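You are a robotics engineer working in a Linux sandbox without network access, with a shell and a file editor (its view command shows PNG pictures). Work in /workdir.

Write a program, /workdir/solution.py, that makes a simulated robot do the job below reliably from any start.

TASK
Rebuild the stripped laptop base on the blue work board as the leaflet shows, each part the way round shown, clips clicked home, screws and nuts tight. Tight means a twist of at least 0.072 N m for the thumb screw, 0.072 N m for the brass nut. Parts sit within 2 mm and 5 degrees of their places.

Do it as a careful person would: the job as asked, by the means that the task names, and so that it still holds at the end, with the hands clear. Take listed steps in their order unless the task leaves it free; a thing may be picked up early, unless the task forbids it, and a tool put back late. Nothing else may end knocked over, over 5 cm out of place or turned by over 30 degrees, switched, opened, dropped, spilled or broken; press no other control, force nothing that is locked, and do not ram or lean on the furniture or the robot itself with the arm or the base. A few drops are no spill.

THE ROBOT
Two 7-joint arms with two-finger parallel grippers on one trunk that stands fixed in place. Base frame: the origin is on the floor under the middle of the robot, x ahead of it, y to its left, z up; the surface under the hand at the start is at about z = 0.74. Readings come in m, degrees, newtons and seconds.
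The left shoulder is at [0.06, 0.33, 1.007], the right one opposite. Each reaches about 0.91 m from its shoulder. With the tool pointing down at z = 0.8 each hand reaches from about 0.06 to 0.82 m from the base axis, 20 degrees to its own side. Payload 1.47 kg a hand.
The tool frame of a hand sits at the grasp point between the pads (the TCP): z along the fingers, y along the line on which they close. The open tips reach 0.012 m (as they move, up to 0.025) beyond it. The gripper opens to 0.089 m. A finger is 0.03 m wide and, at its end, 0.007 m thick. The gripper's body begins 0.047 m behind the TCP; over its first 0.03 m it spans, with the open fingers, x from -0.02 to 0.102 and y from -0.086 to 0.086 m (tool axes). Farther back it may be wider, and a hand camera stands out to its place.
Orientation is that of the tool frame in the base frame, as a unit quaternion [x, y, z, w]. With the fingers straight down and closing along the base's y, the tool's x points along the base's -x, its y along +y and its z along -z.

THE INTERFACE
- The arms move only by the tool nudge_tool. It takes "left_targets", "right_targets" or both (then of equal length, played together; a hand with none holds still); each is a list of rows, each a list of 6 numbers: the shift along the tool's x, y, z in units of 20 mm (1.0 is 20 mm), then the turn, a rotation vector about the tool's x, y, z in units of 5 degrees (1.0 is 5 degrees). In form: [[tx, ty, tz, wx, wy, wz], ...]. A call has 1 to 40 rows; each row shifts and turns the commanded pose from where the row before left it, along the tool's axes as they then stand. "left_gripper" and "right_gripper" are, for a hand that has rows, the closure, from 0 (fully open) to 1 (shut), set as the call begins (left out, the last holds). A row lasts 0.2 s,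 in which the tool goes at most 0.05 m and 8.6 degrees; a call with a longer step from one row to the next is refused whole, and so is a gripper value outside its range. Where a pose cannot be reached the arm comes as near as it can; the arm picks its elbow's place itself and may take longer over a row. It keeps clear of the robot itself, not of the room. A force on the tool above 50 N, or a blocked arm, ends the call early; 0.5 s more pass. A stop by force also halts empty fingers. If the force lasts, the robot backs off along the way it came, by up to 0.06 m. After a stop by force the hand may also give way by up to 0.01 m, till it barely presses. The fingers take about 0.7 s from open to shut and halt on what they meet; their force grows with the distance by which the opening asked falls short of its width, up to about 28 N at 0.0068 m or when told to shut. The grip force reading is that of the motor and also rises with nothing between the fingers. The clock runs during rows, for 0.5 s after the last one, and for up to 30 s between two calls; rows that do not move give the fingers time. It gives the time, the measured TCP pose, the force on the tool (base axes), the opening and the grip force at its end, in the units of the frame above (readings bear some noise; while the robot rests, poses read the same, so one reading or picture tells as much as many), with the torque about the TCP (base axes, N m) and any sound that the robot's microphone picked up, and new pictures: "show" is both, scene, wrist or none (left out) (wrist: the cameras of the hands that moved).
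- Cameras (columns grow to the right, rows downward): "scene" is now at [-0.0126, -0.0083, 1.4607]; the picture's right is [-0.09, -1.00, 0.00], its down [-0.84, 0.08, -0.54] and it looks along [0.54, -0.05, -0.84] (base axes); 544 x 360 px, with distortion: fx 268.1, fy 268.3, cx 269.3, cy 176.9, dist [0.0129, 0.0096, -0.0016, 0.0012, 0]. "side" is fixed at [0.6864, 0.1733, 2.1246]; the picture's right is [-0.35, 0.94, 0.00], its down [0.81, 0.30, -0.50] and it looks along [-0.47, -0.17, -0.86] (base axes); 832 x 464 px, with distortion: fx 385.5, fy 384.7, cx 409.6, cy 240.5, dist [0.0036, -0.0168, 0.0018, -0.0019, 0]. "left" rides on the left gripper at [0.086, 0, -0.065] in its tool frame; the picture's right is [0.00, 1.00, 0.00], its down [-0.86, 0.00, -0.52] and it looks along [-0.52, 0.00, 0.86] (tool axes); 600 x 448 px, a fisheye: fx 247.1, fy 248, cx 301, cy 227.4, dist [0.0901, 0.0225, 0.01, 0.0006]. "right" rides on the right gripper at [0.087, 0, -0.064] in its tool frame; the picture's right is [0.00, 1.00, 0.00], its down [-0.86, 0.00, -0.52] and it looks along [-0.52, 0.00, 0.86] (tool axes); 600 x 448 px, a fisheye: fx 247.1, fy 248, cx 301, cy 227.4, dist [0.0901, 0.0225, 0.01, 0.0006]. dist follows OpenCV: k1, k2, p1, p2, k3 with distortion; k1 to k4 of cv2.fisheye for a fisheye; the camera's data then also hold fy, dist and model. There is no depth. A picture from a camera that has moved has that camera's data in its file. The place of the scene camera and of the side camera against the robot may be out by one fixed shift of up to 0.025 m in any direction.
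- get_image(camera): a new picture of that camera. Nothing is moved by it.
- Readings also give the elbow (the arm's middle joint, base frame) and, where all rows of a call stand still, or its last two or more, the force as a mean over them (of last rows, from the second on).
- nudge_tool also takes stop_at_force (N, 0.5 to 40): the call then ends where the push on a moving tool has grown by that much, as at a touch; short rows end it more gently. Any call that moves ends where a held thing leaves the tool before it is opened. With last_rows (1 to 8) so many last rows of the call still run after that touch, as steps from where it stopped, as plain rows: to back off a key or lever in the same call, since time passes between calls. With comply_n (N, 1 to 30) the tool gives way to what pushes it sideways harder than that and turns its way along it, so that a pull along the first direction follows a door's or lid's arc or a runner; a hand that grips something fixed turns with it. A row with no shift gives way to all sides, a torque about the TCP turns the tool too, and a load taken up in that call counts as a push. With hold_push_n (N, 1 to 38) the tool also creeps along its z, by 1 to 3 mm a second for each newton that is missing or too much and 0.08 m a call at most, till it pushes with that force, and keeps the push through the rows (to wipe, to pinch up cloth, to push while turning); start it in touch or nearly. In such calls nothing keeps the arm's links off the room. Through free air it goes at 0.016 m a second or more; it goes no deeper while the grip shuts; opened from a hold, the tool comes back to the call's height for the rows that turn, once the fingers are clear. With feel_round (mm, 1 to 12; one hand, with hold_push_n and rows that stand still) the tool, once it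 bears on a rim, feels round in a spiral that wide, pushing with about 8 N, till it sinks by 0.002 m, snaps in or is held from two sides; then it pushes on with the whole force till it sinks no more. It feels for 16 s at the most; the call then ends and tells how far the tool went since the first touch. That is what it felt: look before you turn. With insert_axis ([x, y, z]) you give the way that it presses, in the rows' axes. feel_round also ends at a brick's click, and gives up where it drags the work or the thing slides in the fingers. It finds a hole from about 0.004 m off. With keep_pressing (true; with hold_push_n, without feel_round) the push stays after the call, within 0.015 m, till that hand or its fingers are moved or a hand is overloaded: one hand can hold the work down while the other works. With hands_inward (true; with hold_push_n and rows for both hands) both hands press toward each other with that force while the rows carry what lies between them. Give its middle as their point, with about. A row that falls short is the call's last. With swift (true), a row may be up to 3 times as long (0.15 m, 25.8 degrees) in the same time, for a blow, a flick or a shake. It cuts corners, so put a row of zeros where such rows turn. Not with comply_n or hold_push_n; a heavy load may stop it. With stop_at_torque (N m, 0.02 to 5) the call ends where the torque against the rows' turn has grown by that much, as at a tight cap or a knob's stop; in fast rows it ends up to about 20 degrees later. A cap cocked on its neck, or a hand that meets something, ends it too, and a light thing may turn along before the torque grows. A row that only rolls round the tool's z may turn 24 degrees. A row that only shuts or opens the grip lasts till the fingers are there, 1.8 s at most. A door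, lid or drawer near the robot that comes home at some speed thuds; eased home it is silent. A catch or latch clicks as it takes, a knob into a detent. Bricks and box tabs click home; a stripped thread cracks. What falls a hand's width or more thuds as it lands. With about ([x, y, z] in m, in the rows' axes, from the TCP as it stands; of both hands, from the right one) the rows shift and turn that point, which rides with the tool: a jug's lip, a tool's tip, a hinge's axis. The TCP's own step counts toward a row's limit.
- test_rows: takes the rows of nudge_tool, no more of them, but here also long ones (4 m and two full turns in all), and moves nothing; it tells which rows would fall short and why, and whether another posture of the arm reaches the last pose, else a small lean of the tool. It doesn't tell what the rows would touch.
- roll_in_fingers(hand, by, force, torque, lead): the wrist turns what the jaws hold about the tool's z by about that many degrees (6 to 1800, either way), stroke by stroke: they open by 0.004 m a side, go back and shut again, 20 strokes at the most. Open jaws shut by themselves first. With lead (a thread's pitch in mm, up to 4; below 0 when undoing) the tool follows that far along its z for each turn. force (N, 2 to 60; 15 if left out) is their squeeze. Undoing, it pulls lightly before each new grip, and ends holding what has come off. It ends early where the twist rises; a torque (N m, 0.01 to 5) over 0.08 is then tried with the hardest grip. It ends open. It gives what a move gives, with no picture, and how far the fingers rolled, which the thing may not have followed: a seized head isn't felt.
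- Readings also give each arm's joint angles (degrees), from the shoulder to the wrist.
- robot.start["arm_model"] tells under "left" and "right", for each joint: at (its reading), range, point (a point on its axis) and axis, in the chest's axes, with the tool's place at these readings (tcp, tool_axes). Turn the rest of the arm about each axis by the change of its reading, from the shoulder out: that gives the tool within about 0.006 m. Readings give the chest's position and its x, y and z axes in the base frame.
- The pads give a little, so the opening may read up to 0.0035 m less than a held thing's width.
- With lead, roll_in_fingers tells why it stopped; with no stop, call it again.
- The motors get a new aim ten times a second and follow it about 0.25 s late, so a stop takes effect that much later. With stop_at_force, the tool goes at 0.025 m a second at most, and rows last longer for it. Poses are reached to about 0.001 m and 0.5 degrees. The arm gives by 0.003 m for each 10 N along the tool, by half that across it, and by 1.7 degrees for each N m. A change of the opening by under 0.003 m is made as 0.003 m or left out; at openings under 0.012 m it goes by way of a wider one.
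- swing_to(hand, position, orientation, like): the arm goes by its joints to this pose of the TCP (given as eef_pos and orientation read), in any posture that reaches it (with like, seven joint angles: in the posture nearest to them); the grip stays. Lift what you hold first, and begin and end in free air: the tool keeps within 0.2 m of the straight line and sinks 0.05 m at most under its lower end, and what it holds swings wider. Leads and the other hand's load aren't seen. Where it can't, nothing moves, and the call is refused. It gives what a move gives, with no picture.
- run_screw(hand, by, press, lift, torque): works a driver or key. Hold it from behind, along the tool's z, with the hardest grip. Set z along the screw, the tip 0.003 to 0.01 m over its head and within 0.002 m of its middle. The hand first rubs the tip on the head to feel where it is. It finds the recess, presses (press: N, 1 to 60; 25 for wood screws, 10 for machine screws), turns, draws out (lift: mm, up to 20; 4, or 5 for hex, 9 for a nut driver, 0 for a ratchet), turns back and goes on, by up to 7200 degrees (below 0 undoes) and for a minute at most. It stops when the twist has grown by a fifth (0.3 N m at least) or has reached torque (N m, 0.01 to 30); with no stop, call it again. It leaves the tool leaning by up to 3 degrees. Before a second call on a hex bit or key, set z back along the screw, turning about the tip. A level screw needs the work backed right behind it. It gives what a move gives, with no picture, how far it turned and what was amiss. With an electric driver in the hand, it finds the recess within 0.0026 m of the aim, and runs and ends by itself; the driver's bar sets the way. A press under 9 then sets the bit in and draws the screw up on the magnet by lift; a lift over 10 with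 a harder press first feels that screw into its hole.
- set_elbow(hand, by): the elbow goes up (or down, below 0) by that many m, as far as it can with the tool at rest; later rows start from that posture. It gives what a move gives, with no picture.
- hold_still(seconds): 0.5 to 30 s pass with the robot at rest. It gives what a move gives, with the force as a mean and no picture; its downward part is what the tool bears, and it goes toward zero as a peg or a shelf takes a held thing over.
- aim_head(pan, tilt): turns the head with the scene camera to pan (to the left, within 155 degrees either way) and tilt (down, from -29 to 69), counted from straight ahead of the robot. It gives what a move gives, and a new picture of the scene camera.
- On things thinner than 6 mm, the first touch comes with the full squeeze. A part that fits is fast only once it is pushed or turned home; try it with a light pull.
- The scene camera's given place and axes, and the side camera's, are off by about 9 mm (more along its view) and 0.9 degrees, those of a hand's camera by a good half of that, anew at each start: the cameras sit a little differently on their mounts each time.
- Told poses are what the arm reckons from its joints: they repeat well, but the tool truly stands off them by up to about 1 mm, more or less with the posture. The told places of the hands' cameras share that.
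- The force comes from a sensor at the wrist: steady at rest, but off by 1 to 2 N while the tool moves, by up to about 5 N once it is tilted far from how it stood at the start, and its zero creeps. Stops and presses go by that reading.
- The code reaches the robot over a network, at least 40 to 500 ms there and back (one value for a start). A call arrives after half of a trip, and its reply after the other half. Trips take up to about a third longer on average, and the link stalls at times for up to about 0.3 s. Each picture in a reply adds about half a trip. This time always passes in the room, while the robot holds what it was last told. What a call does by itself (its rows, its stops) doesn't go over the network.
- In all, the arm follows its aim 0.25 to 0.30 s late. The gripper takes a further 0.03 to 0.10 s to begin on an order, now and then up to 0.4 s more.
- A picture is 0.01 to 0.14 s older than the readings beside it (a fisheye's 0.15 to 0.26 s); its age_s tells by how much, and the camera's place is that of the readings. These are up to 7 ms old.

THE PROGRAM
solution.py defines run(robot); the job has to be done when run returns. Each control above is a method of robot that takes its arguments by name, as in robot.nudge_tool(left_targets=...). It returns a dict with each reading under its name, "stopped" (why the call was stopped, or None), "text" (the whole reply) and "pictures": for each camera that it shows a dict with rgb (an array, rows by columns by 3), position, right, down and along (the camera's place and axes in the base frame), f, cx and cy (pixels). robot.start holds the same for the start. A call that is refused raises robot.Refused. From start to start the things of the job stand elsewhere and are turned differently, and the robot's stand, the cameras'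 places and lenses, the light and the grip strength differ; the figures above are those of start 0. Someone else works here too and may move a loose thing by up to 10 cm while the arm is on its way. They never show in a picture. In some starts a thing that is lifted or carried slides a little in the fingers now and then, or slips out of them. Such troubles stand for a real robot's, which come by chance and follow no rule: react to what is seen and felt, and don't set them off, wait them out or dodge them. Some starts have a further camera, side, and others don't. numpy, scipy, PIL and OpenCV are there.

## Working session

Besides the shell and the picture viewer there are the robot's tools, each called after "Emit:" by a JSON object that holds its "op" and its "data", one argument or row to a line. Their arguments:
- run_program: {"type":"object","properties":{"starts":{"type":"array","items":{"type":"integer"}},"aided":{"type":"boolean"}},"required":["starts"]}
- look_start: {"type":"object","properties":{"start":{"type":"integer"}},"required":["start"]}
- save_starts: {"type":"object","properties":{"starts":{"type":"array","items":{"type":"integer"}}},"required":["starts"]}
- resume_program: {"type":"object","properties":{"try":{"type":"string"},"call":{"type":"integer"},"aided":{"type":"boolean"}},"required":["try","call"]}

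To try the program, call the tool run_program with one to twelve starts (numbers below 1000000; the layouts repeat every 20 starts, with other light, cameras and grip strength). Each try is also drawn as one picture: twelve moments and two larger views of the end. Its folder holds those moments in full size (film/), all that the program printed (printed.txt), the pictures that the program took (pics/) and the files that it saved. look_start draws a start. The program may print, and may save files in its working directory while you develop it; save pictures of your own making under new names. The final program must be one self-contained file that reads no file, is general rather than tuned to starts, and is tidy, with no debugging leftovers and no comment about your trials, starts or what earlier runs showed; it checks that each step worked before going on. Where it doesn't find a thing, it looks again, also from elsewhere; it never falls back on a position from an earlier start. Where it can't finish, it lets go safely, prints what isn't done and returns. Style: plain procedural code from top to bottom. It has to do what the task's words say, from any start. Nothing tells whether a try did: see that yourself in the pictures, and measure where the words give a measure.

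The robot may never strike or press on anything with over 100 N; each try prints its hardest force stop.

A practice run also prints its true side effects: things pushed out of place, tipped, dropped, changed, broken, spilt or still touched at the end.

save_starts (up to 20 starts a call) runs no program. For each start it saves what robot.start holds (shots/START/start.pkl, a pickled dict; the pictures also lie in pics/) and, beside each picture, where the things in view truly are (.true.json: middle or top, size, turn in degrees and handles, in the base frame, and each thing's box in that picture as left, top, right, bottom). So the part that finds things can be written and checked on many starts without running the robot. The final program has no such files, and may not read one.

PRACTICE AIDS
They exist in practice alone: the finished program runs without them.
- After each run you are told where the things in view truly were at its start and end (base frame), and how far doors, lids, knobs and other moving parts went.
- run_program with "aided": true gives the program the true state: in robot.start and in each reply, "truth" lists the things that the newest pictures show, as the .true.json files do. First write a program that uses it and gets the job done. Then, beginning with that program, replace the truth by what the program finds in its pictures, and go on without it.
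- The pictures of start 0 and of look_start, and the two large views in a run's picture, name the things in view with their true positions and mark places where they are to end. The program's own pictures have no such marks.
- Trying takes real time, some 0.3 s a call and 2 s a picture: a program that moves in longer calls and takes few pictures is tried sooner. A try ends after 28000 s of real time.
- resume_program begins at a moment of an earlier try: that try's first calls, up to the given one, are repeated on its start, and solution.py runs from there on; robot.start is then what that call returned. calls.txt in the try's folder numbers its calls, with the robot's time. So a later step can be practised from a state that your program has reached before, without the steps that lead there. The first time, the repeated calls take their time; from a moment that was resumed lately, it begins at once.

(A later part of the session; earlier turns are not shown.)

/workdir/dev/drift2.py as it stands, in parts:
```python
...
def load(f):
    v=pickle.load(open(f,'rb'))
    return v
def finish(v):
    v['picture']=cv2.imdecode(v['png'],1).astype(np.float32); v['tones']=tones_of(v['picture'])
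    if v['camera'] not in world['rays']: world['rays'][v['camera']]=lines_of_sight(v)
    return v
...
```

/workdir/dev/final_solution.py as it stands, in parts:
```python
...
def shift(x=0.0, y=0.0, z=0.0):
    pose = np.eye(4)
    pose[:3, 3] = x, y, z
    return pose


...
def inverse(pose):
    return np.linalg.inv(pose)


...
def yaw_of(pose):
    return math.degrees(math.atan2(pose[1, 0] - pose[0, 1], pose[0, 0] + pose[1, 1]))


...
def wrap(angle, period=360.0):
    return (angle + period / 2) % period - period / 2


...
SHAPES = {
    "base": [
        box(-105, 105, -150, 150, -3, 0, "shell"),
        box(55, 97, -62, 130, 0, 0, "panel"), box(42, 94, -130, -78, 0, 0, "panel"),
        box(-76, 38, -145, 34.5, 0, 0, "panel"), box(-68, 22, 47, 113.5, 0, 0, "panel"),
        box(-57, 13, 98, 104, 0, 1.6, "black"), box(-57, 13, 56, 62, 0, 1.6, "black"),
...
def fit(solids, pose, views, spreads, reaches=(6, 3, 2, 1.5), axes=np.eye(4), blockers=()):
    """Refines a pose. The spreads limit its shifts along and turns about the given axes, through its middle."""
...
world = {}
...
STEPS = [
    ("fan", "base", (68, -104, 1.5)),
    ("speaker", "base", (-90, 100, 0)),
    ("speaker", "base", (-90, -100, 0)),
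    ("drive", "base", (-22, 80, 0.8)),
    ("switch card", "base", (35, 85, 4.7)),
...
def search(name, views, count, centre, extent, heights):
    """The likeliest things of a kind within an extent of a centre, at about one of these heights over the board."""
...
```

Emit:
{"op": "run_program", "data": {
  "starts": [161,163,205,209,217,220,227,233,250,252,274,276],
  "aided": true
}}

```text
start 161: the program ran to its end; ended at 628 s after 253 calls; force stops 0; side effects: none; picture: runs/038_start161/film.png
truly, at the start (base frame, m): laptop speaker middle [0.269, 0.43, 0.754], turned -172.0 degrees; laptop speaker middle [0.386, 0.306, 0.754], turned -166.0 degrees; red port card middle [0.375, 0.225, 0.76], turned -90.0 degrees; orange switch card middle [0.368, 0.365, 0.76], turned -90.0 degrees; laptop mainboard middle [0.508, -0.27, 0.77], turned -90.0 degrees; socket processor middle [0.285, -0.052, 0.757], turned -90.0 degrees; laptop heat sink middle [0.36, -0.215, 0.761], turned -90.0 degrees; laptop fan middle [0.385, -0.335, 0.753], turned -90.0 degrees; power jack middle [0.248, 0.181, 0.754], turned -6.0 degrees; small drive middle [0.46, 0.235, 0.752], turned -90.0 degrees; thumb screw middle [0.244, 0.301, 0.754], turned 142.0 degrees; thumb screw middle [0.474, 0.423, 0.754], turned 148.0 degrees; brass nut middle [0.321, -0.434, 0.745], turned 152.0 degrees; brass nut middle [0.27, -0.175, 0.753], turned 100.0 degrees; laptop memory middle [0.285, 0.138, 0.758], turned -90.0 degrees; laptop memory middle [0.285, 0.036, 0.758], turned -90.0 degrees
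truly, at the end (base frame, m): laptop speaker middle [0.269, 0.43, 0.754], turned -172.0 degrees; laptop speaker middle [0.484, 0.297, 0.754], turned -164.0 degrees; red port card middle [0.415, 0.153, 0.76], turned -90.0 degrees; orange switch card middle [0.475, 0.104, 0.76], turned -90.0 degrees; laptop mainboard middle [0.422, -0.039, 0.766], turned -90.0 degrees; socket processor middle [0.285, -0.052, 0.757], turned -90.0 degrees; laptop heat sink middle [0.36, -0.215, 0.761], turned -90.0 degrees; laptop fan middle [0.385, -0.335, 0.753], turned -90.0 degrees; power jack middle [0.248, 0.181, 0.754], turned -6.0 degrees; small drive middle [0.46, 0.235, 0.752], turned -90.0 degrees; thumb screw middle [0.376, 0.042, 0.762], turned 102.0 degrees; thumb screw middle [0.475, 0.424, 0.754], turned 59.0 degrees; brass nut middle [0.321, -0.434, 0.745], turned 152.0 degrees; brass nut middle [0.27, -0.175, 0.753], turned 100.0 degrees; laptop memory middle [0.285, 0.138, 0.758], turned -90.0 degrees; laptop memory middle [0.285, 0.036, 0.758], turned -90.0 degrees

start 163: the program ran to its end; ended at 605 s after 262 calls; force stops 0; side effects: none; picture: runs/038_start163/film.png
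truly, at the start (base frame, m): laptop speaker middle [0.629, 0.496, 0.754], turned 82.0 degrees; laptop speaker middle [0.564, 0.511, 0.754], turned -122.0 degrees; red port card middle [0.525, 0.325, 0.76], turned -90.0 degrees; orange switch card middle [0.518, 0.465, 0.76], turned -90.0 degrees; laptop mainboard middle [0.658, -0.17, 0.77], turned -90.0 degrees; socket processor middle [0.435, 0.048, 0.757], turned -90.0 degrees; laptop heat sink middle [0.44, -0.098, 0.753], turned -83.0 degrees; laptop fan middle [0.452, -0.328, 0.752], turned -173.0 degrees; power jack middle [0.455, 0.354, 0.754], turned -26.0 degrees; small drive middle [0.61, 0.335, 0.752], turned -90.0 degrees; thumb screw middle [0.46, 0.542, 0.754], turned -95.0 degrees; thumb screw middle [0.437, 0.472, 0.754], turned -30.0 degrees; brass nut middle [0.392, -0.202, 0.753], turned -45.0 degrees; brass nut middle [0.54, -0.317, 0.753], turned 150.0 degrees; laptop memory middle [0.435, 0.238, 0.758], turned -90.0 degrees; laptop memory middle [0.435, 0.136, 0.758], turned -90.0 degrees
truly, at the end (base frame, m): laptop speaker middle [0.629, 0.496, 0.754], turned 82.0 degrees; laptop speaker middle [0.564, 0.511, 0.754], turned -122.0 degrees; red port card middle [0.565, 0.254, 0.76], turned -90.0 degrees; orange switch card middle [0.625, 0.205, 0.76], turned -90.0 degrees; laptop mainboard middle [0.572, 0.061, 0.766], turned -90.0 degrees; socket processor middle [0.435, 0.048, 0.757], turned -90.0 degrees; laptop heat sink middle [0.44, -0.098, 0.753], turned -83.0 degrees; laptop fan middle [0.453, -0.33, 0.751], turned -174.0 degrees; power jack middle [0.455, 0.354, 0.754], turned -26.0 degrees; small drive middle [0.61, 0.335, 0.752], turned -90.0 degrees; thumb screw middle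 [0.461, 0.54, 0.754], turned -68.0 degrees; brass nut middle [0.392, -0.202, 0.753], turned -45.0 degrees; brass nut middle [0.54, -0.317, 0.753], turned 150.0 degrees; laptop memory middle [0.435, 0.238, 0.758], turned -90.0 degrees; laptop memory middle [0.435, 0.136, 0.758], turned -90.0 degrees; radio card middle [0.435, -0.018, 0.757], turned -90.0 degrees

start 205: the program ran to its end; ended at 570 s after 225 calls; force stops 0; side effects: none; picture: runs/038_start205/film.png
truly, at the start (base frame, m): laptop speaker middle [0.501, 0.512, 0.754], turned 149.0 degrees; laptop speaker middle [0.575, 0.468, 0.754], turned 75.0 degrees; red port card middle [0.475, 0.275, 0.76], turned -90.0 degrees; orange switch card middle [0.468, 0.415, 0.76], turned -90.0 degrees; laptop mainboard middle [0.608, -0.22, 0.77], turned -90.0 degrees; socket processor middle [0.385, -0.002, 0.757], turned -90.0 degrees; laptop heat sink middle [0.381, -0.164, 0.753], turned -176.0 degrees; laptop fan middle [0.486, -0.177, 0.753], turned 138.0 degrees; power jack middle [0.324, 0.327, 0.747], turned 67.0 degrees; small drive middle [0.56, 0.285, 0.752], turned -90.0 degrees; thumb screw middle [0.395, 0.434, 0.754], turned 36.0 degrees; thumb screw middle [0.556, 0.405, 0.754], turned -40.0 degrees; brass nut middle [0.39, -0.321, 0.753], turned 7.0 degrees; brass nut middle [0.501, -0.365, 0.753], turned -102.0 degrees; laptop memory middle [0.385, 0.188, 0.758], turned -90.0 degrees; laptop memory middle [0.385, 0.086, 0.758], turned -90.0 degrees
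truly, at the end (base frame, m): laptop speaker middle [0.502, 0.515, 0.753], turned 153.0 degrees; laptop speaker middle [0.575, 0.468, 0.754], turned 75.0 degrees; red port card middle [0.516, 0.203, 0.76], turned -90.0 degrees; orange switch card middle [0.576, 0.154, 0.76], turned -90.0 degrees; laptop mainboard middle [0.522, 0.011, 0.766], turned -90.0 degrees; socket processor middle [0.385, -0.002, 0.757], turned -90.0 degrees; laptop heat sink middle [0.381, -0.164, 0.753], turned -176.0 degrees; laptop fan middle [0.486, -0.177, 0.753], turned 138.0 degrees; power jack middle [0.324, 0.327, 0.747], turned 67.0 degrees; small drive middle [0.56, 0.285, 0.752], turned -90.0 degrees; thumb screw middle [0.395, 0.433, 0.754], turned 36.0 degrees; laptop memory middle [0.385, 0.188, 0.758], turned -90.0 degrees; laptop memory middle [0.385, 0.086, 0.758], turned -90.0 degrees; radio card middle [0.385, -0.068, 0.757], turned -90.0 degrees; clock cell middle [0.392, 0.27, 0.758], turned -90.0 degrees; long battery middle [0.642, 0.36, 0.757], turned -90.0 degrees

start 209: the program ran to its end; ended at 587 s after 235 calls; force stops 0; side effects: none; picture: runs/038_start209/film.png
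truly, at the start (base frame, m): laptop speaker middle [0.485, 0.415, 0.753], turned -15.0 degrees; laptop speaker middle [0.393, 0.208, 0.754], turned -172.0 degrees; red port card middle [0.475, 0.175, 0.76], turned -90.0 degrees; orange switch card middle [0.468, 0.315, 0.76], turned -90.0 degrees; laptop mainboard middle [0.608, -0.32, 0.77], turned -90.0 degrees; socket processor middle [0.385, -0.102, 0.757], turned -90.0 degrees; laptop heat sink middle [0.46, -0.265, 0.761], turned -90.0 degrees; laptop fan middle [0.471, -0.375, 0.753], turned -144.0 degrees; power jack middle [0.317, 0.339, 0.747], turned -60.0 degrees; small drive middle [0.56, 0.185, 0.752], turned -90.0 degrees; thumb screw middle [0.386, 0.324, 0.754], turned -84.0 degrees; thumb screw middle [0.371, 0.247, 0.754], turned 100.0 degrees; brass nut middle [0.404, -0.444, 0.753], turned -178.0 degrees; brass nut middle [0.328, -0.426, 0.746], turned -66.0 degrees; laptop memory middle [0.385, 0.088, 0.758], turned -90.0 degrees; laptop memory middle [0.385, -0.014, 0.758], turned -90.0 degrees
truly, at the end (base frame, m): laptop speaker middle [0.485, 0.416, 0.753], turned -15.0 degrees; laptop speaker middle [0.393, 0.208, 0.754], turned -172.0 degrees; red port card middle [0.516, 0.104, 0.76], turned -90.0 degrees; orange switch card middle [0.576, 0.055, 0.76], turned -90.0 degrees; laptop mainboard middle [0.522, -0.089, 0.766], turned -90.0 degrees; socket processor middle [0.385, -0.102, 0.757], turned -90.0 degrees; laptop heat sink middle [0.46, -0.265, 0.761], turned -90.0 degrees; laptop fan middle [0.471, -0.375, 0.753], turned -144.0 degrees; power jack middle [0.317, 0.339, 0.747], turned -60.0 degrees; small drive middle [0.56, 0.185, 0.752], turned -90.0 degrees; thumb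 screw middle [0.387, 0.323, 0.754], turned -57.0 degrees; thumb screw middle [0.477, -0.008, 0.762], turned 119.0 degrees; brass nut middle [0.404, -0.444, 0.753], turned -178.0 degrees; brass nut middle [0.328, -0.426, 0.746], turned -66.0 degrees; laptop memory middle [0.385, 0.088, 0.758], turned -90.0 degrees; laptop memory middle [0.385, -0.014, 0.758], turned -90.0 degrees

start 217: the program ran to its end; ended at 530 s after 217 calls; force stops 0; side effects: none; picture: runs/038_start217/film.png
truly, at the start (base frame, m): laptop speaker middle [0.557, 0.467, 0.753], turned 109.0 degrees; laptop speaker middle [0.384, 0.285, 0.753], turned -120.0 degrees; red port card middle [0.525, 0.225, 0.76], turned -90.0 degrees; orange switch card middle [0.518, 0.365, 0.76], turned -90.0 degrees; laptop mainboard middle [0.658, -0.27, 0.77], turned -90.0 degrees; socket processor middle [0.435, -0.052, 0.757], turned -90.0 degrees; laptop heat sink middle [0.508, -0.213, 0.753], turned 74.0 degrees; laptop fan middle [0.47, -0.347, 0.753], turned -5.0 degrees; power jack middle [0.469, 0.254, 0.754], turned -46.0 degrees; small drive middle [0.61, 0.235, 0.752], turned -90.0 degrees; thumb screw middle [0.444, 0.419, 0.754], turned -81.0 degrees; thumb screw middle [0.587, 0.405, 0.754], turned -28.0 degrees; brass nut middle [0.375, -0.225, 0.745], turned -27.0 degrees; brass nut middle [0.499, -0.433, 0.745], turned -71.0 degrees; laptop memory middle [0.435, 0.138, 0.758], turned -90.0 degrees; laptop memory middle [0.435, 0.036, 0.758], turned -90.0 degrees
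truly, at the end (base frame, m): laptop speaker middle [0.557, 0.468, 0.753], turned 109.0 degrees; laptop speaker middle [0.382, 0.285, 0.752], turned -118.0 degrees; red port card middle [0.566, 0.154, 0.76], turned -90.0 degrees; orange switch card middle [0.626, 0.105, 0.76], turned -90.0 degrees; laptop mainboard middle [0.572, -0.039, 0.766], turned -90.0 degrees; socket processor middle [0.435, -0.052, 0.757], turned -90.0 degrees; laptop heat sink middle [0.508, -0.213, 0.753], turned 74.0 degrees; laptop fan middle [0.47, -0.347, 0.753], turned -5.0 degrees; power jack middle [0.469, 0.254, 0.754], turned -46.0 degrees; small drive middle [0.61, 0.235, 0.752], turned -90.0 degrees; thumb screw middle [0.444, 0.417, 0.754], turned -92.0 degrees; thumb screw middle [0.526, 0.042, 0.762], turned -150.0 degrees; brass nut middle [0.375, -0.225, 0.745], turned -27.0 degrees; brass nut middle [0.499, -0.433, 0.745], turned -71.0 degrees; laptop memory middle [0.435, 0.138, 0.758], turned -90.0 degrees; laptop memory middle [0.435, 0.036, 0.758], turned -90.0 degrees

start 220: the program ran to its end; ended at 562 s after 250 calls; force stops 0; side effects: none; picture: runs/038_start220/film.png
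truly, at the start (base frame, m): laptop speaker middle [0.382, 0.252, 0.754], turned -94.0 degrees; laptop speaker middle [0.452, 0.357, 0.754], turned -94.0 degrees; red port card middle [0.425, 0.125, 0.76], turned -90.0 degrees; orange switch card middle [0.418, 0.265, 0.76], turned -90.0 degrees; laptop mainboard middle [0.558, -0.37, 0.77], turned -90.0 degrees; socket processor middle [0.335, -0.152, 0.757], turned -90.0 degrees; laptop heat sink middle [0.41, -0.315, 0.761], turned -90.0 degrees; laptop fan middle [0.352, -0.508, 0.753], turned 88.0 degrees; power jack middle [0.312, 0.243, 0.754], turned -163.0 degrees; small drive middle [0.51, 0.135, 0.752], turned -90.0 degrees; thumb screw middle [0.487, 0.358, 0.754], turned 88.0 degrees; thumb screw middle [0.281, 0.273, 0.746], turned -34.0 degrees; brass nut middle [0.485, -0.466, 0.753], turned -30.0 degrees; brass nut middle [0.314, -0.292, 0.753], turned -47.0 degrees; laptop memory middle [0.335, 0.038, 0.758], turned -90.0 degrees; laptop memory middle [0.335, -0.064, 0.758], turned -90.0 degrees
truly, at the end (base frame, m): laptop speaker middle [0.382, 0.252, 0.754], turned -94.0 degrees; laptop speaker middle [0.452, 0.357, 0.754], turned -94.0 degrees; red port card middle [0.465, 0.054, 0.76], turned -90.0 degrees; orange switch card middle [0.525, 0.005, 0.76], turned -90.0 degrees; laptop mainboard middle [0.473, -0.139, 0.766], turned -90.0 degrees; socket processor middle [0.335, -0.152, 0.757], turned -90.0 degrees; laptop heat sink middle [0.41, -0.315, 0.761], turned -90.0 degrees; laptop fan middle [0.352, -0.508, 0.753], turned 88.0 degrees; power jack middle [0.312, 0.243, 0.754], turned -163.0 degrees; small drive middle [0.51, 0.135, 0.752], turned -90.0 degrees; thumb screw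 middle [0.488, 0.359, 0.754], turned 38.0 degrees; thumb screw middle [0.426, -0.058, 0.762], turned -143.0 degrees; brass nut middle [0.485, -0.466, 0.753], turned -30.0 degrees; brass nut middle [0.314, -0.292, 0.753], turned -47.0 degrees; laptop memory middle [0.335, 0.038, 0.758], turned -90.0 degrees; laptop memory middle [0.335, -0.064, 0.758], turned -90.0 degrees

start 227: the program ran to its end; ended at 556 s after 223 calls; force stops 0; side effects: none; picture: runs/038_start227/film.png
truly, at the start (base frame, m): laptop speaker middle [0.604, 0.44, 0.754], turned 31.0 degrees; laptop speaker middle [0.401, 0.326, 0.754], turned -76.0 degrees; red port card middle [0.525, 0.275, 0.76], turned -90.0 degrees; orange switch card middle [0.518, 0.415, 0.76], turned -90.0 degrees; laptop mainboard middle [0.658, -0.22, 0.77], turned -90.0 degrees; socket processor middle [0.435, -0.002, 0.757], turned -90.0 degrees; laptop heat sink middle [0.51, -0.165, 0.761], turned -90.0 degrees; laptop fan middle [0.406, -0.33, 0.753], turned -41.0 degrees; power jack middle [0.529, 0.533, 0.748], turned -17.0 degrees; small drive middle [0.61, 0.285, 0.752], turned -90.0 degrees; thumb screw middle [0.576, 0.49, 0.754], turned -63.0 degrees; thumb screw middle [0.44, 0.494, 0.754], turned 152.0 degrees; brass nut middle [0.524, -0.328, 0.753], turned -94.0 degrees; brass nut middle [0.401, -0.122, 0.753], turned 108.0 degrees; laptop memory middle [0.435, 0.188, 0.758], turned -90.0 degrees; laptop memory middle [0.435, 0.086, 0.758], turned -90.0 degrees
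truly, at the end (base frame, m): laptop speaker middle [0.604, 0.44, 0.754], turned 31.0 degrees; laptop speaker middle [0.401, 0.326, 0.754], turned -76.0 degrees; red port card middle [0.565, 0.204, 0.76], turned -90.0 degrees; orange switch card middle [0.625, 0.155, 0.76], turned -90.0 degrees; laptop mainboard middle [0.571, 0.011, 0.766], turned -90.0 degrees; socket processor middle [0.435, -0.002, 0.757], turned -90.0 degrees; laptop heat sink middle [0.51, -0.165, 0.761], turned -90.0 degrees; laptop fan middle [0.406, -0.33, 0.753], turned -41.0 degrees; power jack middle [0.529, 0.533, 0.748], turned -17.0 degrees; small drive middle [0.61, 0.285, 0.752], turned -90.0 degrees; thumb screw middle [0.441, 0.496, 0.754], turned 63.0 degrees; laptop memory middle [0.435, 0.188, 0.758], turned -90.0 degrees; laptop memory middle [0.435, 0.086, 0.758], turned -90.0 degrees; radio card middle [0.435, -0.068, 0.757], turned -90.0 degrees; clock cell middle [0.442, 0.27, 0.758], turned -90.0 degrees; long battery middle [0.692, 0.36, 0.757], turned -90.0 degrees

start 233: the program ran to its end; ended at 519 s after 218 calls; force stops 0; side effects: none; picture: runs/038_start233/film.png
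truly, at the start (base frame, m): laptop speaker middle [0.387, 0.357, 0.754], turned 0.0 degrees; laptop speaker middle [0.311, 0.276, 0.754], turned -53.0 degrees; red port card middle [0.375, 0.125, 0.76], turned -90.0 degrees; orange switch card middle [0.368, 0.265, 0.76], turned -90.0 degrees; laptop mainboard middle [0.508, -0.37, 0.77], turned -90.0 degrees; socket processor middle [0.285, -0.152, 0.757], turned -90.0 degrees; laptop heat sink middle [0.36, -0.315, 0.761], turned -90.0 degrees; laptop fan middle [0.342, -0.525, 0.752], turned 162.0 degrees; power jack middle [0.48, 0.249, 0.754], turned -150.0 degrees; small drive middle [0.46, 0.135, 0.752], turned -90.0 degrees; thumb screw middle [0.247, -0.044, 0.754], turned -87.0 degrees; thumb screw middle [0.398, 0.196, 0.754], turned -108.0 degrees; brass nut middle [0.369, -0.399, 0.753], turned 177.0 degrees; brass nut middle [0.233, -0.417, 0.745], turned -124.0 degrees; laptop memory middle [0.285, 0.038, 0.758], turned -90.0 degrees; laptop memory middle [0.285, -0.064, 0.758], turned -90.0 degrees
truly, at the end (base frame, m): laptop speaker middle [0.387, 0.357, 0.754], turned 0.0 degrees; laptop speaker middle [0.311, 0.276, 0.754], turned -53.0 degrees; red port card middle [0.416, 0.054, 0.76], turned -90.0 degrees; orange switch card middle [0.476, 0.005, 0.76], turned -90.0 degrees; laptop mainboard middle [0.422, -0.139, 0.766], turned -90.0 degrees; socket processor middle [0.285, -0.152, 0.757], turned -90.0 degrees; laptop heat sink middle [0.36, -0.315, 0.761], turned -90.0 degrees; laptop fan middle [0.342, -0.526, 0.752], turned 162.0 degrees; power jack middle [0.48, 0.249, 0.754], turned -150.0 degrees; small drive middle [0.46, 0.135, 0.752], turned -90.0 degrees; thumb screw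 middle [0.399, 0.194, 0.754], turned -71.0 degrees; brass nut middle [0.369, -0.399, 0.753], turned 177.0 degrees; brass nut middle [0.233, -0.417, 0.745], turned -124.0 degrees; laptop memory middle [0.285, 0.038, 0.758], turned -90.0 degrees; laptop memory middle [0.285, -0.064, 0.758], turned -90.0 degrees; radio card middle [0.285, -0.218, 0.757], turned -90.0 degrees

start 250: the program ran to its end; ended at 575 s after 217 calls; force stops 0; side effects: none; picture: runs/038_start250/film.png
truly, at the start (base frame, m): laptop speaker middle [0.405, 0.319, 0.754], turned 123.0 degrees; laptop speaker middle [0.538, 0.294, 0.754], turned 17.0 degrees; red port card middle [0.525, 0.225, 0.76], turned -90.0 degrees; orange switch card middle [0.518, 0.365, 0.76], turned -90.0 degrees; laptop mainboard middle [0.658, -0.27, 0.77], turned -90.0 degrees; socket processor middle [0.435, -0.052, 0.757], turned -90.0 degrees; laptop heat sink middle [0.51, -0.215, 0.761], turned -90.0 degrees; laptop fan middle [0.386, -0.238, 0.752], turned -131.0 degrees; power jack middle [0.392, 0.193, 0.754], turned -29.0 degrees; small drive middle [0.61, 0.235, 0.752], turned -90.0 degrees; thumb screw middle [0.66, 0.44, 0.754], turned -76.0 degrees; thumb screw middle [0.449, 0.427, 0.754], turned -97.0 degrees; brass nut middle [0.469, -0.387, 0.753], turned 39.0 degrees; brass nut middle [0.51, -0.295, 0.753], turned 171.0 degrees; laptop memory middle [0.435, 0.138, 0.758], turned -90.0 degrees; laptop memory middle [0.435, 0.036, 0.758], turned -90.0 degrees
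truly, at the end (base frame, m): laptop speaker middle [0.405, 0.319, 0.754], turned 123.0 degrees; laptop speaker middle [0.538, 0.294, 0.754], turned 17.0 degrees; red port card middle [0.566, 0.154, 0.76], turned -90.0 degrees; orange switch card middle [0.626, 0.105, 0.76], turned -90.0 degrees; laptop mainboard middle [0.572, -0.038, 0.766], turned -90.0 degrees; socket processor middle [0.435, -0.052, 0.757], turned -90.0 degrees; laptop heat sink middle [0.51, -0.215, 0.761], turned -90.0 degrees; laptop fan middle [0.384, -0.238, 0.752], turned -131.0 degrees; power jack middle [0.392, 0.193, 0.754], turned -29.0 degrees; small drive middle [0.61, 0.235, 0.752], turned -90.0 degrees; thumb screw middle [0.661, 0.438, 0.754], turned -71.0 degrees; thumb screw middle [0.526, 0.042, 0.762], turned -147.0 degrees; laptop memory middle [0.435, 0.138, 0.758], turned -90.0 degrees; laptop memory middle [0.435, 0.036, 0.758], turned -90.0 degrees; radio card middle [0.435, -0.118, 0.757], turned -90.0 degrees; clock cell middle [0.442, 0.22, 0.758], turned -90.0 degrees

start 252: the program ran to its end; ended at 644 s after 277 calls; force stops 0; side effects: none; picture: runs/038_start252/film.png
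truly, at the start (base frame, m): laptop speaker middle [0.546, 0.492, 0.754], turned 19.0 degrees; laptop speaker middle [0.414, 0.502, 0.754], turned -7.0 degrees; red port card middle [0.475, 0.275, 0.76], turned -90.0 degrees; orange switch card middle [0.468, 0.415, 0.76], turned -90.0 degrees; laptop mainboard middle [0.608, -0.22, 0.77], turned -90.0 degrees; socket processor middle [0.385, -0.002, 0.757], turned -90.0 degrees; laptop heat sink middle [0.46, -0.165, 0.761], turned -90.0 degrees; laptop fan middle [0.335, -0.216, 0.752], turned -124.0 degrees; power jack middle [0.582, 0.434, 0.754], turned -27.0 degrees; small drive middle [0.56, 0.285, 0.752], turned -90.0 degrees; thumb screw middle [0.354, 0.435, 0.754], turned -84.0 degrees; thumb screw middle [0.358, 0.283, 0.754], turned 19.0 degrees; brass nut middle [0.321, 0.028, 0.745], turned -69.0 degrees; brass nut middle [0.46, -0.307, 0.753], turned 120.0 degrees; laptop memory middle [0.385, 0.188, 0.758], turned -90.0 degrees; laptop memory middle [0.385, 0.086, 0.758], turned -90.0 degrees
truly, at the end (base frame, m): laptop speaker middle [0.546, 0.492, 0.754], turned 19.0 degrees; laptop speaker middle [0.414, 0.502, 0.754], turned -7.0 degrees; red port card middle [0.515, 0.204, 0.76], turned -90.0 degrees; orange switch card middle [0.576, 0.156, 0.76], turned -90.0 degrees; laptop mainboard middle [0.522, 0.012, 0.766], turned -90.0 degrees; socket processor middle [0.385, -0.002, 0.757], turned -90.0 degrees; laptop heat sink middle [0.46, -0.165, 0.761], turned -90.0 degrees; laptop fan middle [0.333, -0.216, 0.752], turned -124.0 degrees; power jack middle [0.582, 0.434, 0.754], turned -27.0 degrees; small drive middle [0.56, 0.285, 0.752], turned -90.0 degrees; thumb screw middle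 [0.354, 0.435, 0.754], turned -84.0 degrees; thumb screw middle [0.477, 0.092, 0.762], turned -43.0 degrees; brass nut middle [0.321, 0.028, 0.745], turned -69.0 degrees; brass nut middle [0.46, -0.307, 0.753], turned 120.0 degrees; laptop memory middle [0.385, 0.188, 0.758], turned -90.0 degrees; laptop memory middle [0.385, 0.086, 0.758], turned -90.0 degrees

start 274: the program ran to its end; ended at 619 s after 217 calls; force stops 0; side effects: none; picture: runs/038_start274/film.png
truly, at the start (base frame, m): laptop speaker middle [0.391, 0.41, 0.754], turned 38.0 degrees; laptop speaker middle [0.526, 0.313, 0.754], turned 73.0 degrees; red port card middle [0.475, 0.225, 0.76], turned -90.0 degrees; orange switch card middle [0.468, 0.365, 0.76], turned -90.0 degrees; laptop mainboard middle [0.608, -0.27, 0.77], turned -90.0 degrees; socket processor middle [0.385, -0.052, 0.757], turned -90.0 degrees; laptop heat sink middle [0.418, -0.211, 0.759], turned 62.0 degrees; laptop fan middle [0.458, -0.431, 0.751], turned -150.0 degrees; power jack middle [0.329, 0.319, 0.746], turned 99.0 degrees; small drive middle [0.56, 0.235, 0.752], turned -90.0 degrees; thumb screw middle [0.342, 0.083, 0.754], turned -90.0 degrees; thumb screw middle [0.532, 0.457, 0.754], turned -12.0 degrees; brass nut middle [0.329, -0.367, 0.745], turned -41.0 degrees; brass nut middle [0.416, -0.295, 0.753], turned 11.0 degrees; laptop memory middle [0.385, 0.138, 0.758], turned -90.0 degrees; laptop memory middle [0.385, 0.036, 0.758], turned -90.0 degrees
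truly, at the end (base frame, m): laptop speaker middle [0.391, 0.41, 0.754], turned 38.0 degrees; laptop speaker middle [0.526, 0.313, 0.754], turned 73.0 degrees; red port card middle [0.516, 0.154, 0.76], turned -90.0 degrees; orange switch card middle [0.576, 0.106, 0.76], turned -90.0 degrees; laptop mainboard middle [0.522, -0.038, 0.766], turned -90.0 degrees; socket processor middle [0.385, -0.052, 0.757], turned -90.0 degrees; laptop heat sink middle [0.418, -0.211, 0.759], turned 62.0 degrees; laptop fan middle [0.458, -0.432, 0.751], turned -150.0 degrees; power jack middle [0.329, 0.319, 0.746], turned 99.0 degrees; small drive middle [0.56, 0.235, 0.752], turned -90.0 degrees; thumb screw middle [0.534, 0.456, 0.754], turned -17.0 degrees; brass nut middle [0.329, -0.367, 0.745], turned -41.0 degrees; brass nut middle [0.416, -0.295, 0.753], turned 11.0 degrees; laptop memory middle [0.385, 0.138, 0.758], turned -90.0 degrees; laptop memory middle [0.385, 0.036, 0.758], turned -90.0 degrees; radio card middle [0.385, -0.118, 0.757], turned -90.0 degrees

start 276: the program ran to its end; ended at 632 s after 231 calls; force stops 0; side effects: none; picture: runs/038_start276/film.png
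truly, at the start (base frame, m): laptop speaker middle [0.561, 0.351, 0.754], turned -59.0 degrees; laptop speaker middle [0.392, 0.036, 0.754], turned -78.0 degrees; red port card middle [0.525, 0.125, 0.76], turned -90.0 degrees; orange switch card middle [0.518, 0.265, 0.76], turned -90.0 degrees; laptop mainboard middle [0.658, -0.37, 0.77], turned -90.0 degrees; socket processor middle [0.435, -0.152, 0.757], turned -90.0 degrees; laptop heat sink middle [0.51, -0.315, 0.761], turned -90.0 degrees; laptop fan middle [0.385, -0.323, 0.752], turned -54.0 degrees; power jack middle [0.426, 0.183, 0.754], turned 32.0 degrees; small drive middle [0.61, 0.135, 0.752], turned -90.0 degrees; thumb screw middle [0.481, 0.355, 0.754], turned -9.0 degrees; thumb screw middle [0.472, 0.097, 0.754], turned -9.0 degrees; brass nut middle [0.425, -0.428, 0.753], turned -68.0 degrees; brass nut middle [0.54, -0.403, 0.753], turned 64.0 degrees; laptop memory middle [0.435, 0.038, 0.758], turned -90.0 degrees; laptop memory middle [0.435, -0.064, 0.758], turned -90.0 degrees
truly, at the end (base frame, m): laptop speaker middle [0.561, 0.351, 0.754], turned -59.0 degrees; laptop speaker middle [0.392, 0.036, 0.754], turned -78.0 degrees; red port card middle [0.566, 0.054, 0.76], turned -90.0 degrees; orange switch card middle [0.626, 0.004, 0.76], turned -90.0 degrees; laptop mainboard middle [0.572, -0.139, 0.766], turned -90.0 degrees; socket processor middle [0.435, -0.152, 0.757], turned -90.0 degrees; laptop heat sink middle [0.51, -0.315, 0.761], turned -90.0 degrees; laptop fan middle [0.383, -0.323, 0.752], turned -54.0 degrees; power jack middle [0.426, 0.183, 0.754], turned 32.0 degrees; small drive middle [0.61, 0.135, 0.752], turned -90.0 degrees; thumb screw middle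 [0.482, 0.356, 0.754], turned 43.0 degrees; thumb screw middle [0.526, -0.058, 0.762], turned 159.0 degrees; brass nut middle [0.425, -0.428, 0.753], turned -68.0 degrees; brass nut middle [0.54, -0.403, 0.753], turned 64.0 degrees; laptop memory middle [0.435, 0.038, 0.758], turned -90.0 degrees; laptop memory middle [0.435, -0.064, 0.758], turned -90.0 degrees
```

```bash
cd /workdir/dev; cp final_solution.py ../solution.py; cat > jolt.py <<'E'
from drift2 import *
res={}
for d in sorted(glob.glob(f'/workdir/runs/{sys.argv[1]}_*')):
    world.update(rays={}); rows=[]; b=None; extra=''; last=None; poses={}
    for l in open(d+'/log.txt'):
        if 'roll_in_fingers' in l: extra=re.search(r'rolled: (-?[\d.]+)',l)[1].split('.')[0]+('t' if 'twist' in l else '')
        if 'torque grew' in l: extra='T'
        if 'left the tool' in l: extra='L'
        m=re.match(r'\s*\d+ p(\d+) +([\d.]+) WATCH (\w+) (.*) tw (\S+) (\S+) (\S+)',l)
        if not m: continue
        v=finish(load(f'{d}/p{int(m[1]):03d}.pkl')); T=v['truth']; T=T['things'] if isinstance(T,dict) else T
        base=[t for t in v['things'] if t['name']=='base'][0]['pose']
        sc=[t for t in T if 'screw' in t['name'] and abs(t['centre'][2]-.763)<.004]
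        # the cards against the floor round them, by image alignment
        off=[]
        b=fit(SHAPES['base'],base if b is None else b,[v],[2,2,.01,.01,.01,.6],(3,2,1.5))[0]
        for i in (4,5):
            st=STEPS[i]; p,a=fit(SHAPES[st[0]],b@shift(*st[2]),[v],[3,3,.01,.01,.01,3],(4,2,1.5))
            e=inverse(b@shift(*st[2]))@p; off+=[e[0,3],e[1,3],0.3*yaw_of(e)]
        rows.append(dict(m=m[3],t=float(m[2]),yaw=sc[0]['yaw'] if sc else None,off=np.array(off),extra=extra,tw=float(m[5]),wrist=float(m[7]),base=b[:2,3].copy())); extra=''
    res[d[-3:]]=rows
    s=''
    for p,r in zip(rows,rows[1:]):
        dy='?' if r['yaw'] is None or p['yaw'] is None else int(-wrap(r['yaw']-p['yaw']))
        j=np.linalg.norm(r['off']-p['off'])
        s+=f" {r['m']}{'('+r['extra']+')' if r['extra'] else ''}{dy}"+(f'[{j:.1f}]' if j>0.35 else '')
    print(d[-3:],s)
pickle.dump(res,open('/tmp/jolt.pkl','wb'))
for m in 'ABCD':
    J=[np.linalg.norm(r['off']-p['off']) for rows in res.values() for p,r in zip(rows[9:],rows[10:]) if r['m']==m]
    if J: print(m,len(J),np.percentile(J,[50,75,90,100]).round(2))
E
python jolt.py 038
```

```text
161  D-100 D-101 D-133 D-101 D-111 D-101 D-109 D52 D2 B(120)22 B(120)3 B(120)3 C0 C1 C0 A(1t)1 A(1t)0 A(120)3 A(10t)1 D(T)0 B(120)2 C1 D(T)0 B(120)2 B(120)3 C0 A(20t)1 C1 A(17t)0 D1 C0 B(120)3 A(1t)0 D1
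163  D-100 D-115 D-99 D-115 D-100 D-110 D-102 D90 D(T)0 s00 s00 s0 s0 s0 s0 s0 s1 s0 S0 B(120)21 B(120)3 B(120)3 C1 C0 C1 A(2t)0 A(2t)0 A(22t)1 C0 D(T)0 C1 A(2t)0 D1 A(11t)1 D1 C0 A(2t)0 B(120)3 B(120)2 B(120)2 D(T)0 B(120)2[0.4] A(29t)1 C1
205  D-109 D-106 D-100 D-116 D-112 D-99 D-117 D50 D15 B(120)11 B(120)2 B(120)3 C0 C1 C1 A(17t)1 A(1t)0 A(21t)1 B(120)3 A(2t)0 C1 A(10t)4 D1 C0 C6 A(21t)1 B(120)3 D44 B(120)0 A(120)28 D1 B(120)0 D0 C0
209  D-100 D-107 D-100 D-112 D-101 D-110 D-101 D-108 D(T)40 s00 s00 s(L)0 s0 s0 s0 s0 s0 s0 S0 B(120)21 B(0)0 B(0)0 C1[0.4] C(L)1 C(L)1 A(1t)0 A(1t)1 A(0)0 C0 B(120)2 A(0)0 B(120)2 C(T)0 D(L)1 D1 A(1t)0 B(120)2 D(L)0 C1 C(L)0 B(16)1 A(0)0 D(L)0 A(0)0
217  D-116[0.8] D-100 D-111 D-104 D-107 D-101 D-108 D(T)36[0.4] D5 B(120)37 B(120)3 B(120)2 C(T)1 C0 C1 A(17t)1 A(17t)0 A(2t)0 D1 B(120)3 D1[0.4] B(120)2 D0 C1[0.4] C(T)0 B(120)2 A(1t)0 A(22t)1 D1 C0 A(120)3 C0 B(120)2 A(1t)0
220  D-102 D-111 D-114 D-119 D-100 D-110 D-103 D47 D(T)-1 s00 s00 s1 s1 s0 s0 s0 s1 s0 S0 B(120)27 B(120)3 B(120)3 C2 C1 C0 A(2t)1 A(17t)0 A(2t)0 A(11t)1 C2 A(16t)0 C0 A(76t)3 B(120)2 B(120)7 B(120)2 D1 D1 B(120)1 C0 D(T)0 C1 A(2t)0 D0
227  D-100 D-109 D-100 D-113 D-102 D-107 D-101 D-109 D46 B(120)22 B(120)3 B(120)3 C1 C0 C0[0.5] A(1t)1 A(2t)0[0.4] A(17t)0 A(2t)1 C0[0.4] B(0)0 C1 A(2t)0[0.4] D1 A(30t)2[0.4] B(120)3 B(120)2 D1[0.4] D1 A(11t)0 D(L)0 B(120)2 C1 C0
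233  D-100[0.4] D-112 D-126 D-116 D-115 D-124 D-100 D(T)82 D2 B(120)25 B(120)3 B(120)3 C0 C1 C0 A(120)3 A(22t)1 A(2t)1 B(120)2 A(11t)0 A(2t)1[0.4] D1 C0 A(2t)1 B(120)2 B(120)2 B(120)3 C(T)0 A(2t)0 C(T)0 D(T)1 D0 C1 D(T)0
250  D-107 D-109 D-117 D-118 D-118 D-126 D-122 D109 D2 B(120)31 B(120)2 B(120)7 C1 C0 C1 A(1t)0 A(1t)0 A(1t)1 A(1t)0 D1 C0 B(120)2 C2 B(120)2 A(58t)2 D1 A(31t)1 C0 D0 B(120)2 B(120)2 A(1t)0 D1 C0
252  D-99 D-114 D-120 D-101 D-110 D-101 D-111 D51 D8 s00[0.4] s00 s0 s1 s0 s0 s0 s1 s2 S0 B(120)10[0.4] B(120)2 B(120)3[0.4] C0 C1[0.4] C0[0.4] A(1t)0 A(2t)1 A(2t)0 B(120)2 B(120)2 C0 B(120)3 A(17t)1 B(120)2 C1 D1 C0 A(2t)0 D1 A(2t)0 A(2t)1 D1 D0 C1
274  D-100 D-112 D-102 D-108 D-102 D-107 D-101 D22 D2 B(120)26 B(120)3 B(120)2 C1 C1 C0 A(1t)0 A(1t)1 A(1t)0 C1 D(T)0 B(120)3 C1[0.4] D(T)0 B(120)2 B(120)2 A(1t)1 C0 B(120)2 A(21t)1 C0 D(T)1 A(1t)0 A(1t)1 D(T)0
276  D-100 D-118 D-118 D-100 D-111 D-101 D-111 D62 D(T)0 B(120)26 B(120)3 B(120)3 C0 C1 C0 A(1t)0 A(120)5 A(1t)0[0.4] C0 C1 B(120)3 B(120)3 D1 B(120)2 A(120)3 B(120)2 D(T)-1 C1 D1 A(22t)0 C1 A(1t)0 D1 A(17t)0
A 84 [0.16 0.21 0.25 0.4 ]
B 84 [0.16 0.23 0.27 0.44]
C 84 [0.16 0.22 0.32 0.54]
D 48 [0.15 0.22 0.28 0.37]
```

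```bash
cd /workdir/dev; python - <<'E'
import pickle,numpy as np,re
R=pickle.load(open('/tmp/jolt.pkl','rb'))
for s in ('163','220','252','209'):
    print(s,' '.join(f"{r['m']}:{r['tw']:.2f}@{r['wrist']:.0f}" for r in R[s][5:21]))
for s in ('161','205','250','274'):
    L=open(f'/workdir/runs/038_start{s}/log.txt').read()
    print(s,'C:',re.findall(r' C (\S+ \S+)',L)); print('  D tw',[r['tw'] for r in R[s] if r['m']=='D'])
E
grep -n "WATCH\|roll_in\|stroke\| C \|!!" ../runs/038_start205/log.txt | tail -32 | cut -c1-190; grep -c -i "crack" ../runs/038_*/replies.txt | tr '\n' ' '
```

```text
163 D:0.03@50 D:-0.02@50 D:0.01@50 D:0.01@50 D:0.02@264 s0:-0.01@141 s0:-0.01@141 s:0.03@138 s:0.03@135 s:0.01@132 s:0.02@130 s:0.02@126 s:0.02@123 s:0.05@120 S:0.05@120 B:-0.01@103
220 D:-0.01@50 D:-0.01@50 D:0.01@50 D:-0.02@50 D:-0.01@304 s0:0.00@133 s0:-0.01@133 s:0.05@130 s:0.08@127 s:0.06@125 s:0.04@122 s:0.04@118 s:0.02@115 s:0.01@112 S:0.01@112 B:0.00@121
252 D:0.01@50 D:0.01@50 D:0.00@50 D:0.04@50 D:0.01@50 s0:0.01@216 s0:0.00@216 s:0.05@213 s:0.04@210 s:0.00@207 s:0.05@204 s:0.05@201 s:0.06@198 s:0.07@195 S:0.07@195 B:0.01@48
209 D:-0.01@50 D:-0.01@50 D:-0.01@50 D:0.00@50 D:-0.01@246 s0:-0.02@173 s0:0.00@173 s:0.00@170 s:-0.01@167 s:-0.01@164 s:0.00@162 s:0.00@158 s:0.00@155 s:0.00@152 S:0.00@152 B:0.00@88
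161 C: ['84.99 0.07', '[([0.376, 0.042,', '85.06 0.06', '[([0.376, 0.042,', '85.16 0.06', '[([0.376, 0.042,', '85.42 0.02', '[([0.376, 0.042,', '84.96 0.08', '[([0.376, 0.042,', '85.16 -0.01', '[([0.376, 0.042,', '85.69 -0.03', '[([0.376, 0.042,']
  D tw [0.0, -0.02, -0.02, 0.0, -0.01, 0.01, -0.02, 0.03, -0.03, -0.04, -0.03, 0.0, -0.01]
205 C: ['85.08 0.06', '[([0.476, 0.092,', '84.76 0.06', '[([0.476, 0.092,', '85.24 0.10', '[([0.476, 0.092,', '84.99 0.07', '[([0.476, 0.091,', '85.62 0.06', '[([0.477, 0.091,', '85.38 0.01', '[([0.476, 0.092,', '85.21 0.05', '[([0.476, 0.091,']
  D tw [0.03, 0.0, 0.02, -0.02, -0.02, 0.0, 0.0, 0.03, 0.06, -0.01, 0.05, 0.05, 0.05]
250 C: ['85.47 0.01', '[([0.526, 0.042,', '85.13 0.03', '[([0.526, 0.042,', '85.07 0.00', '[([0.526, 0.042,', '85.20 0.04', '[([0.527, 0.042,', '85.20 0.08', '[([0.526, 0.042,', '85.14 0.01', '[([0.526, 0.042,', '84.94 0.01', '[([0.526, 0.042,']
  D tw [0.04, 0.01, 0.02, 0.0, 0.02, 0.01, 0.02, -0.01, 0.03, 0.09, -0.02, 0.03, -0.02]
274 C: ['85.53 0.04', '[([0.476, 0.042,', '85.33 0.03', '[([0.476, 0.042,', '85.23 -0.01', '[([0.476, 0.042,', '85.00 0.11', '[([0.476, 0.042,', '85.28 0.03', '[([0.477, 0.042,', '85.26 0.05', '[([0.476, 0.043,', '85.44 0.03', '[([0.476, 0.043,']
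  D tw [0.0, -0.02, 0.02, 0.0, -0.01, 0.0, 0.01, 0.0, 0.0, -0.02, -0.03, 0.01, -0.03]
109: 175 p054  409.5    !! roll_in_fingers fingers rolled: 120.0 | strokes: 4
110: 176 p055  409.5 WATCH B [([0.476, 0.092, 0.762], -123.0)] tw -0.01 18.70 41.26
111: 178 p055  423.9    !! roll_in_fingers fingers rolled: 2.0 | strokes: 2 | stopped: the twist at the wrist rose to the torque asked for
112: 179 p056  423.9 WATCH A [([0.476, 0.092, 0.762], -123.0)] tw 0.00 19.00 173.30
113: 181 p056  428.1 C 84.99 0.07
114: 182 p057  428.1 WATCH C [([0.476, 0.091, 0.762], -124.0)] tw 0.07 11.90 112.16
115: 184 p057  442.2    !! roll_in_fingers fingers rolled: 10.0 | strokes: 2 | stopped: the twist at the wrist rose to the torque asked for
116: 185 p058  442.2 WATCH A [([0.476, 0.091, 0.762], -128.0)] tw 0.00 19.00 197.24
117: 187 p058  448.5 stroke 50.34 [ 0.19 -0.2   0.23] 11.90 [-0.4  0.1 -0.1] [ 0.08 -0.06 -0.01]
118: 188 p059  448.5 WATCH D [([0.476, 0.091, 0.762], -129.0)] tw -0.01 11.90 50.34
119: 190 p059  454.1 C 85.62 0.06
120: 191 p060  454.1 WATCH C [([0.477, 0.091, 0.762], -129.0)] tw 0.06 12.20 152.30
121: 193 p060  459.1 C 85.38 0.01
122: 194 p061  459.1 WATCH C [([0.476, 0.092, 0.762], -135.0)] tw 0.01 12.20 171.63
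123: 196 p061  473.3    !! roll_in_fingers fingers rolled: 21.0 | strokes: 2 | stopped: the twist at the wrist rose to the torque asked for
124: 197 p062  473.3 WATCH A [([0.476, 0.091, 0.762], -136.0)] tw 0.00 19.00 130.19
125: 199 p062  497.6    !! roll_in_fingers fingers rolled: 120.0 | strokes: 4
126: 200 p063  497.6 WATCH B [([0.476, 0.091, 0.762], -139.0)] tw 0.00 18.70 136.34
127: 202 p063  504.2 stroke 49.92 [-0.11 -0.3   0.13] 12.20 [-1.2 -0.7  0.2] [ 0.05 -0.05  0.05]
128: 203 p064  504.2 WATCH D [([0.476, 0.091, 0.762], 177.0)] tw 0.05 12.20 49.92
129: 205 p064  514.1    !! roll_in_fingers fingers rolled: 120.0 | strokes: 2
130: 206 p065  514.1 WATCH B [([0.476, 0.091, 0.762], 177.0)] tw 0.00 18.70 11.51
131: 208 p065  526.0    !! roll_in_fingers fingers rolled: 120.0 | strokes: 2
132: 209 p066  526.0 WATCH A [([0.476, 0.092, 0.762], 149.0)] tw 0.00 18.70 80.99
133: 211 p066  533.0 stroke 49.90 [0.19 0.4  0.03] 12.20 [ 0.3 -0.4  0.4] [-0.01 -0.06  0.05]
134: 212 p067  533.0 WATCH D [([0.476, 0.092, 0.762], 148.0)] tw 0.05 12.20 49.90
135: 214 p067  550.6    !! roll_in_fingers fingers rolled: 120.0 | strokes: 3
136: 215 p068  550.6 WATCH B [([0.476, 0.092, 0.762], 148.0)] tw 0.00 19.00 61.77
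137: 217 p068  557.8 stroke 50.02 [-0.01 -0.5   0.03] 12.20 [-1.6 -1.  -0.1] [ 0.04 -0.06  0.05]
138: 218 p069  557.8 WATCH D [([0.476, 0.091, 0.762], 148.0)] tw 0.05 12.20 50.02
139: 220 p069  562.6 C 85.21 0.05
140: 221 p070  562.6 WATCH C [([0.476, 0.091, 0.762], 148.0)] tw 0.05 12.20 105.12
../runs/038_start161/replies.txt:0 ../runs/038_start163/replies.txt:0 ../runs/038_start205/replies.txt:0 ../runs/038_start209/replies.txt:0 ../runs/038_start217/replies.txt:0 ../runs/038_start220/replies.txt:0 ../runs/038_start227/replies.txt:0 ../runs/038_start233/replies.txt:0 ../runs/038_start250/replies.txt:0 ../runs/038_start252/replies.txt:0 ../runs/038_start274/replies.txt:0 ../runs/038_start276/replies.txt:0 
```

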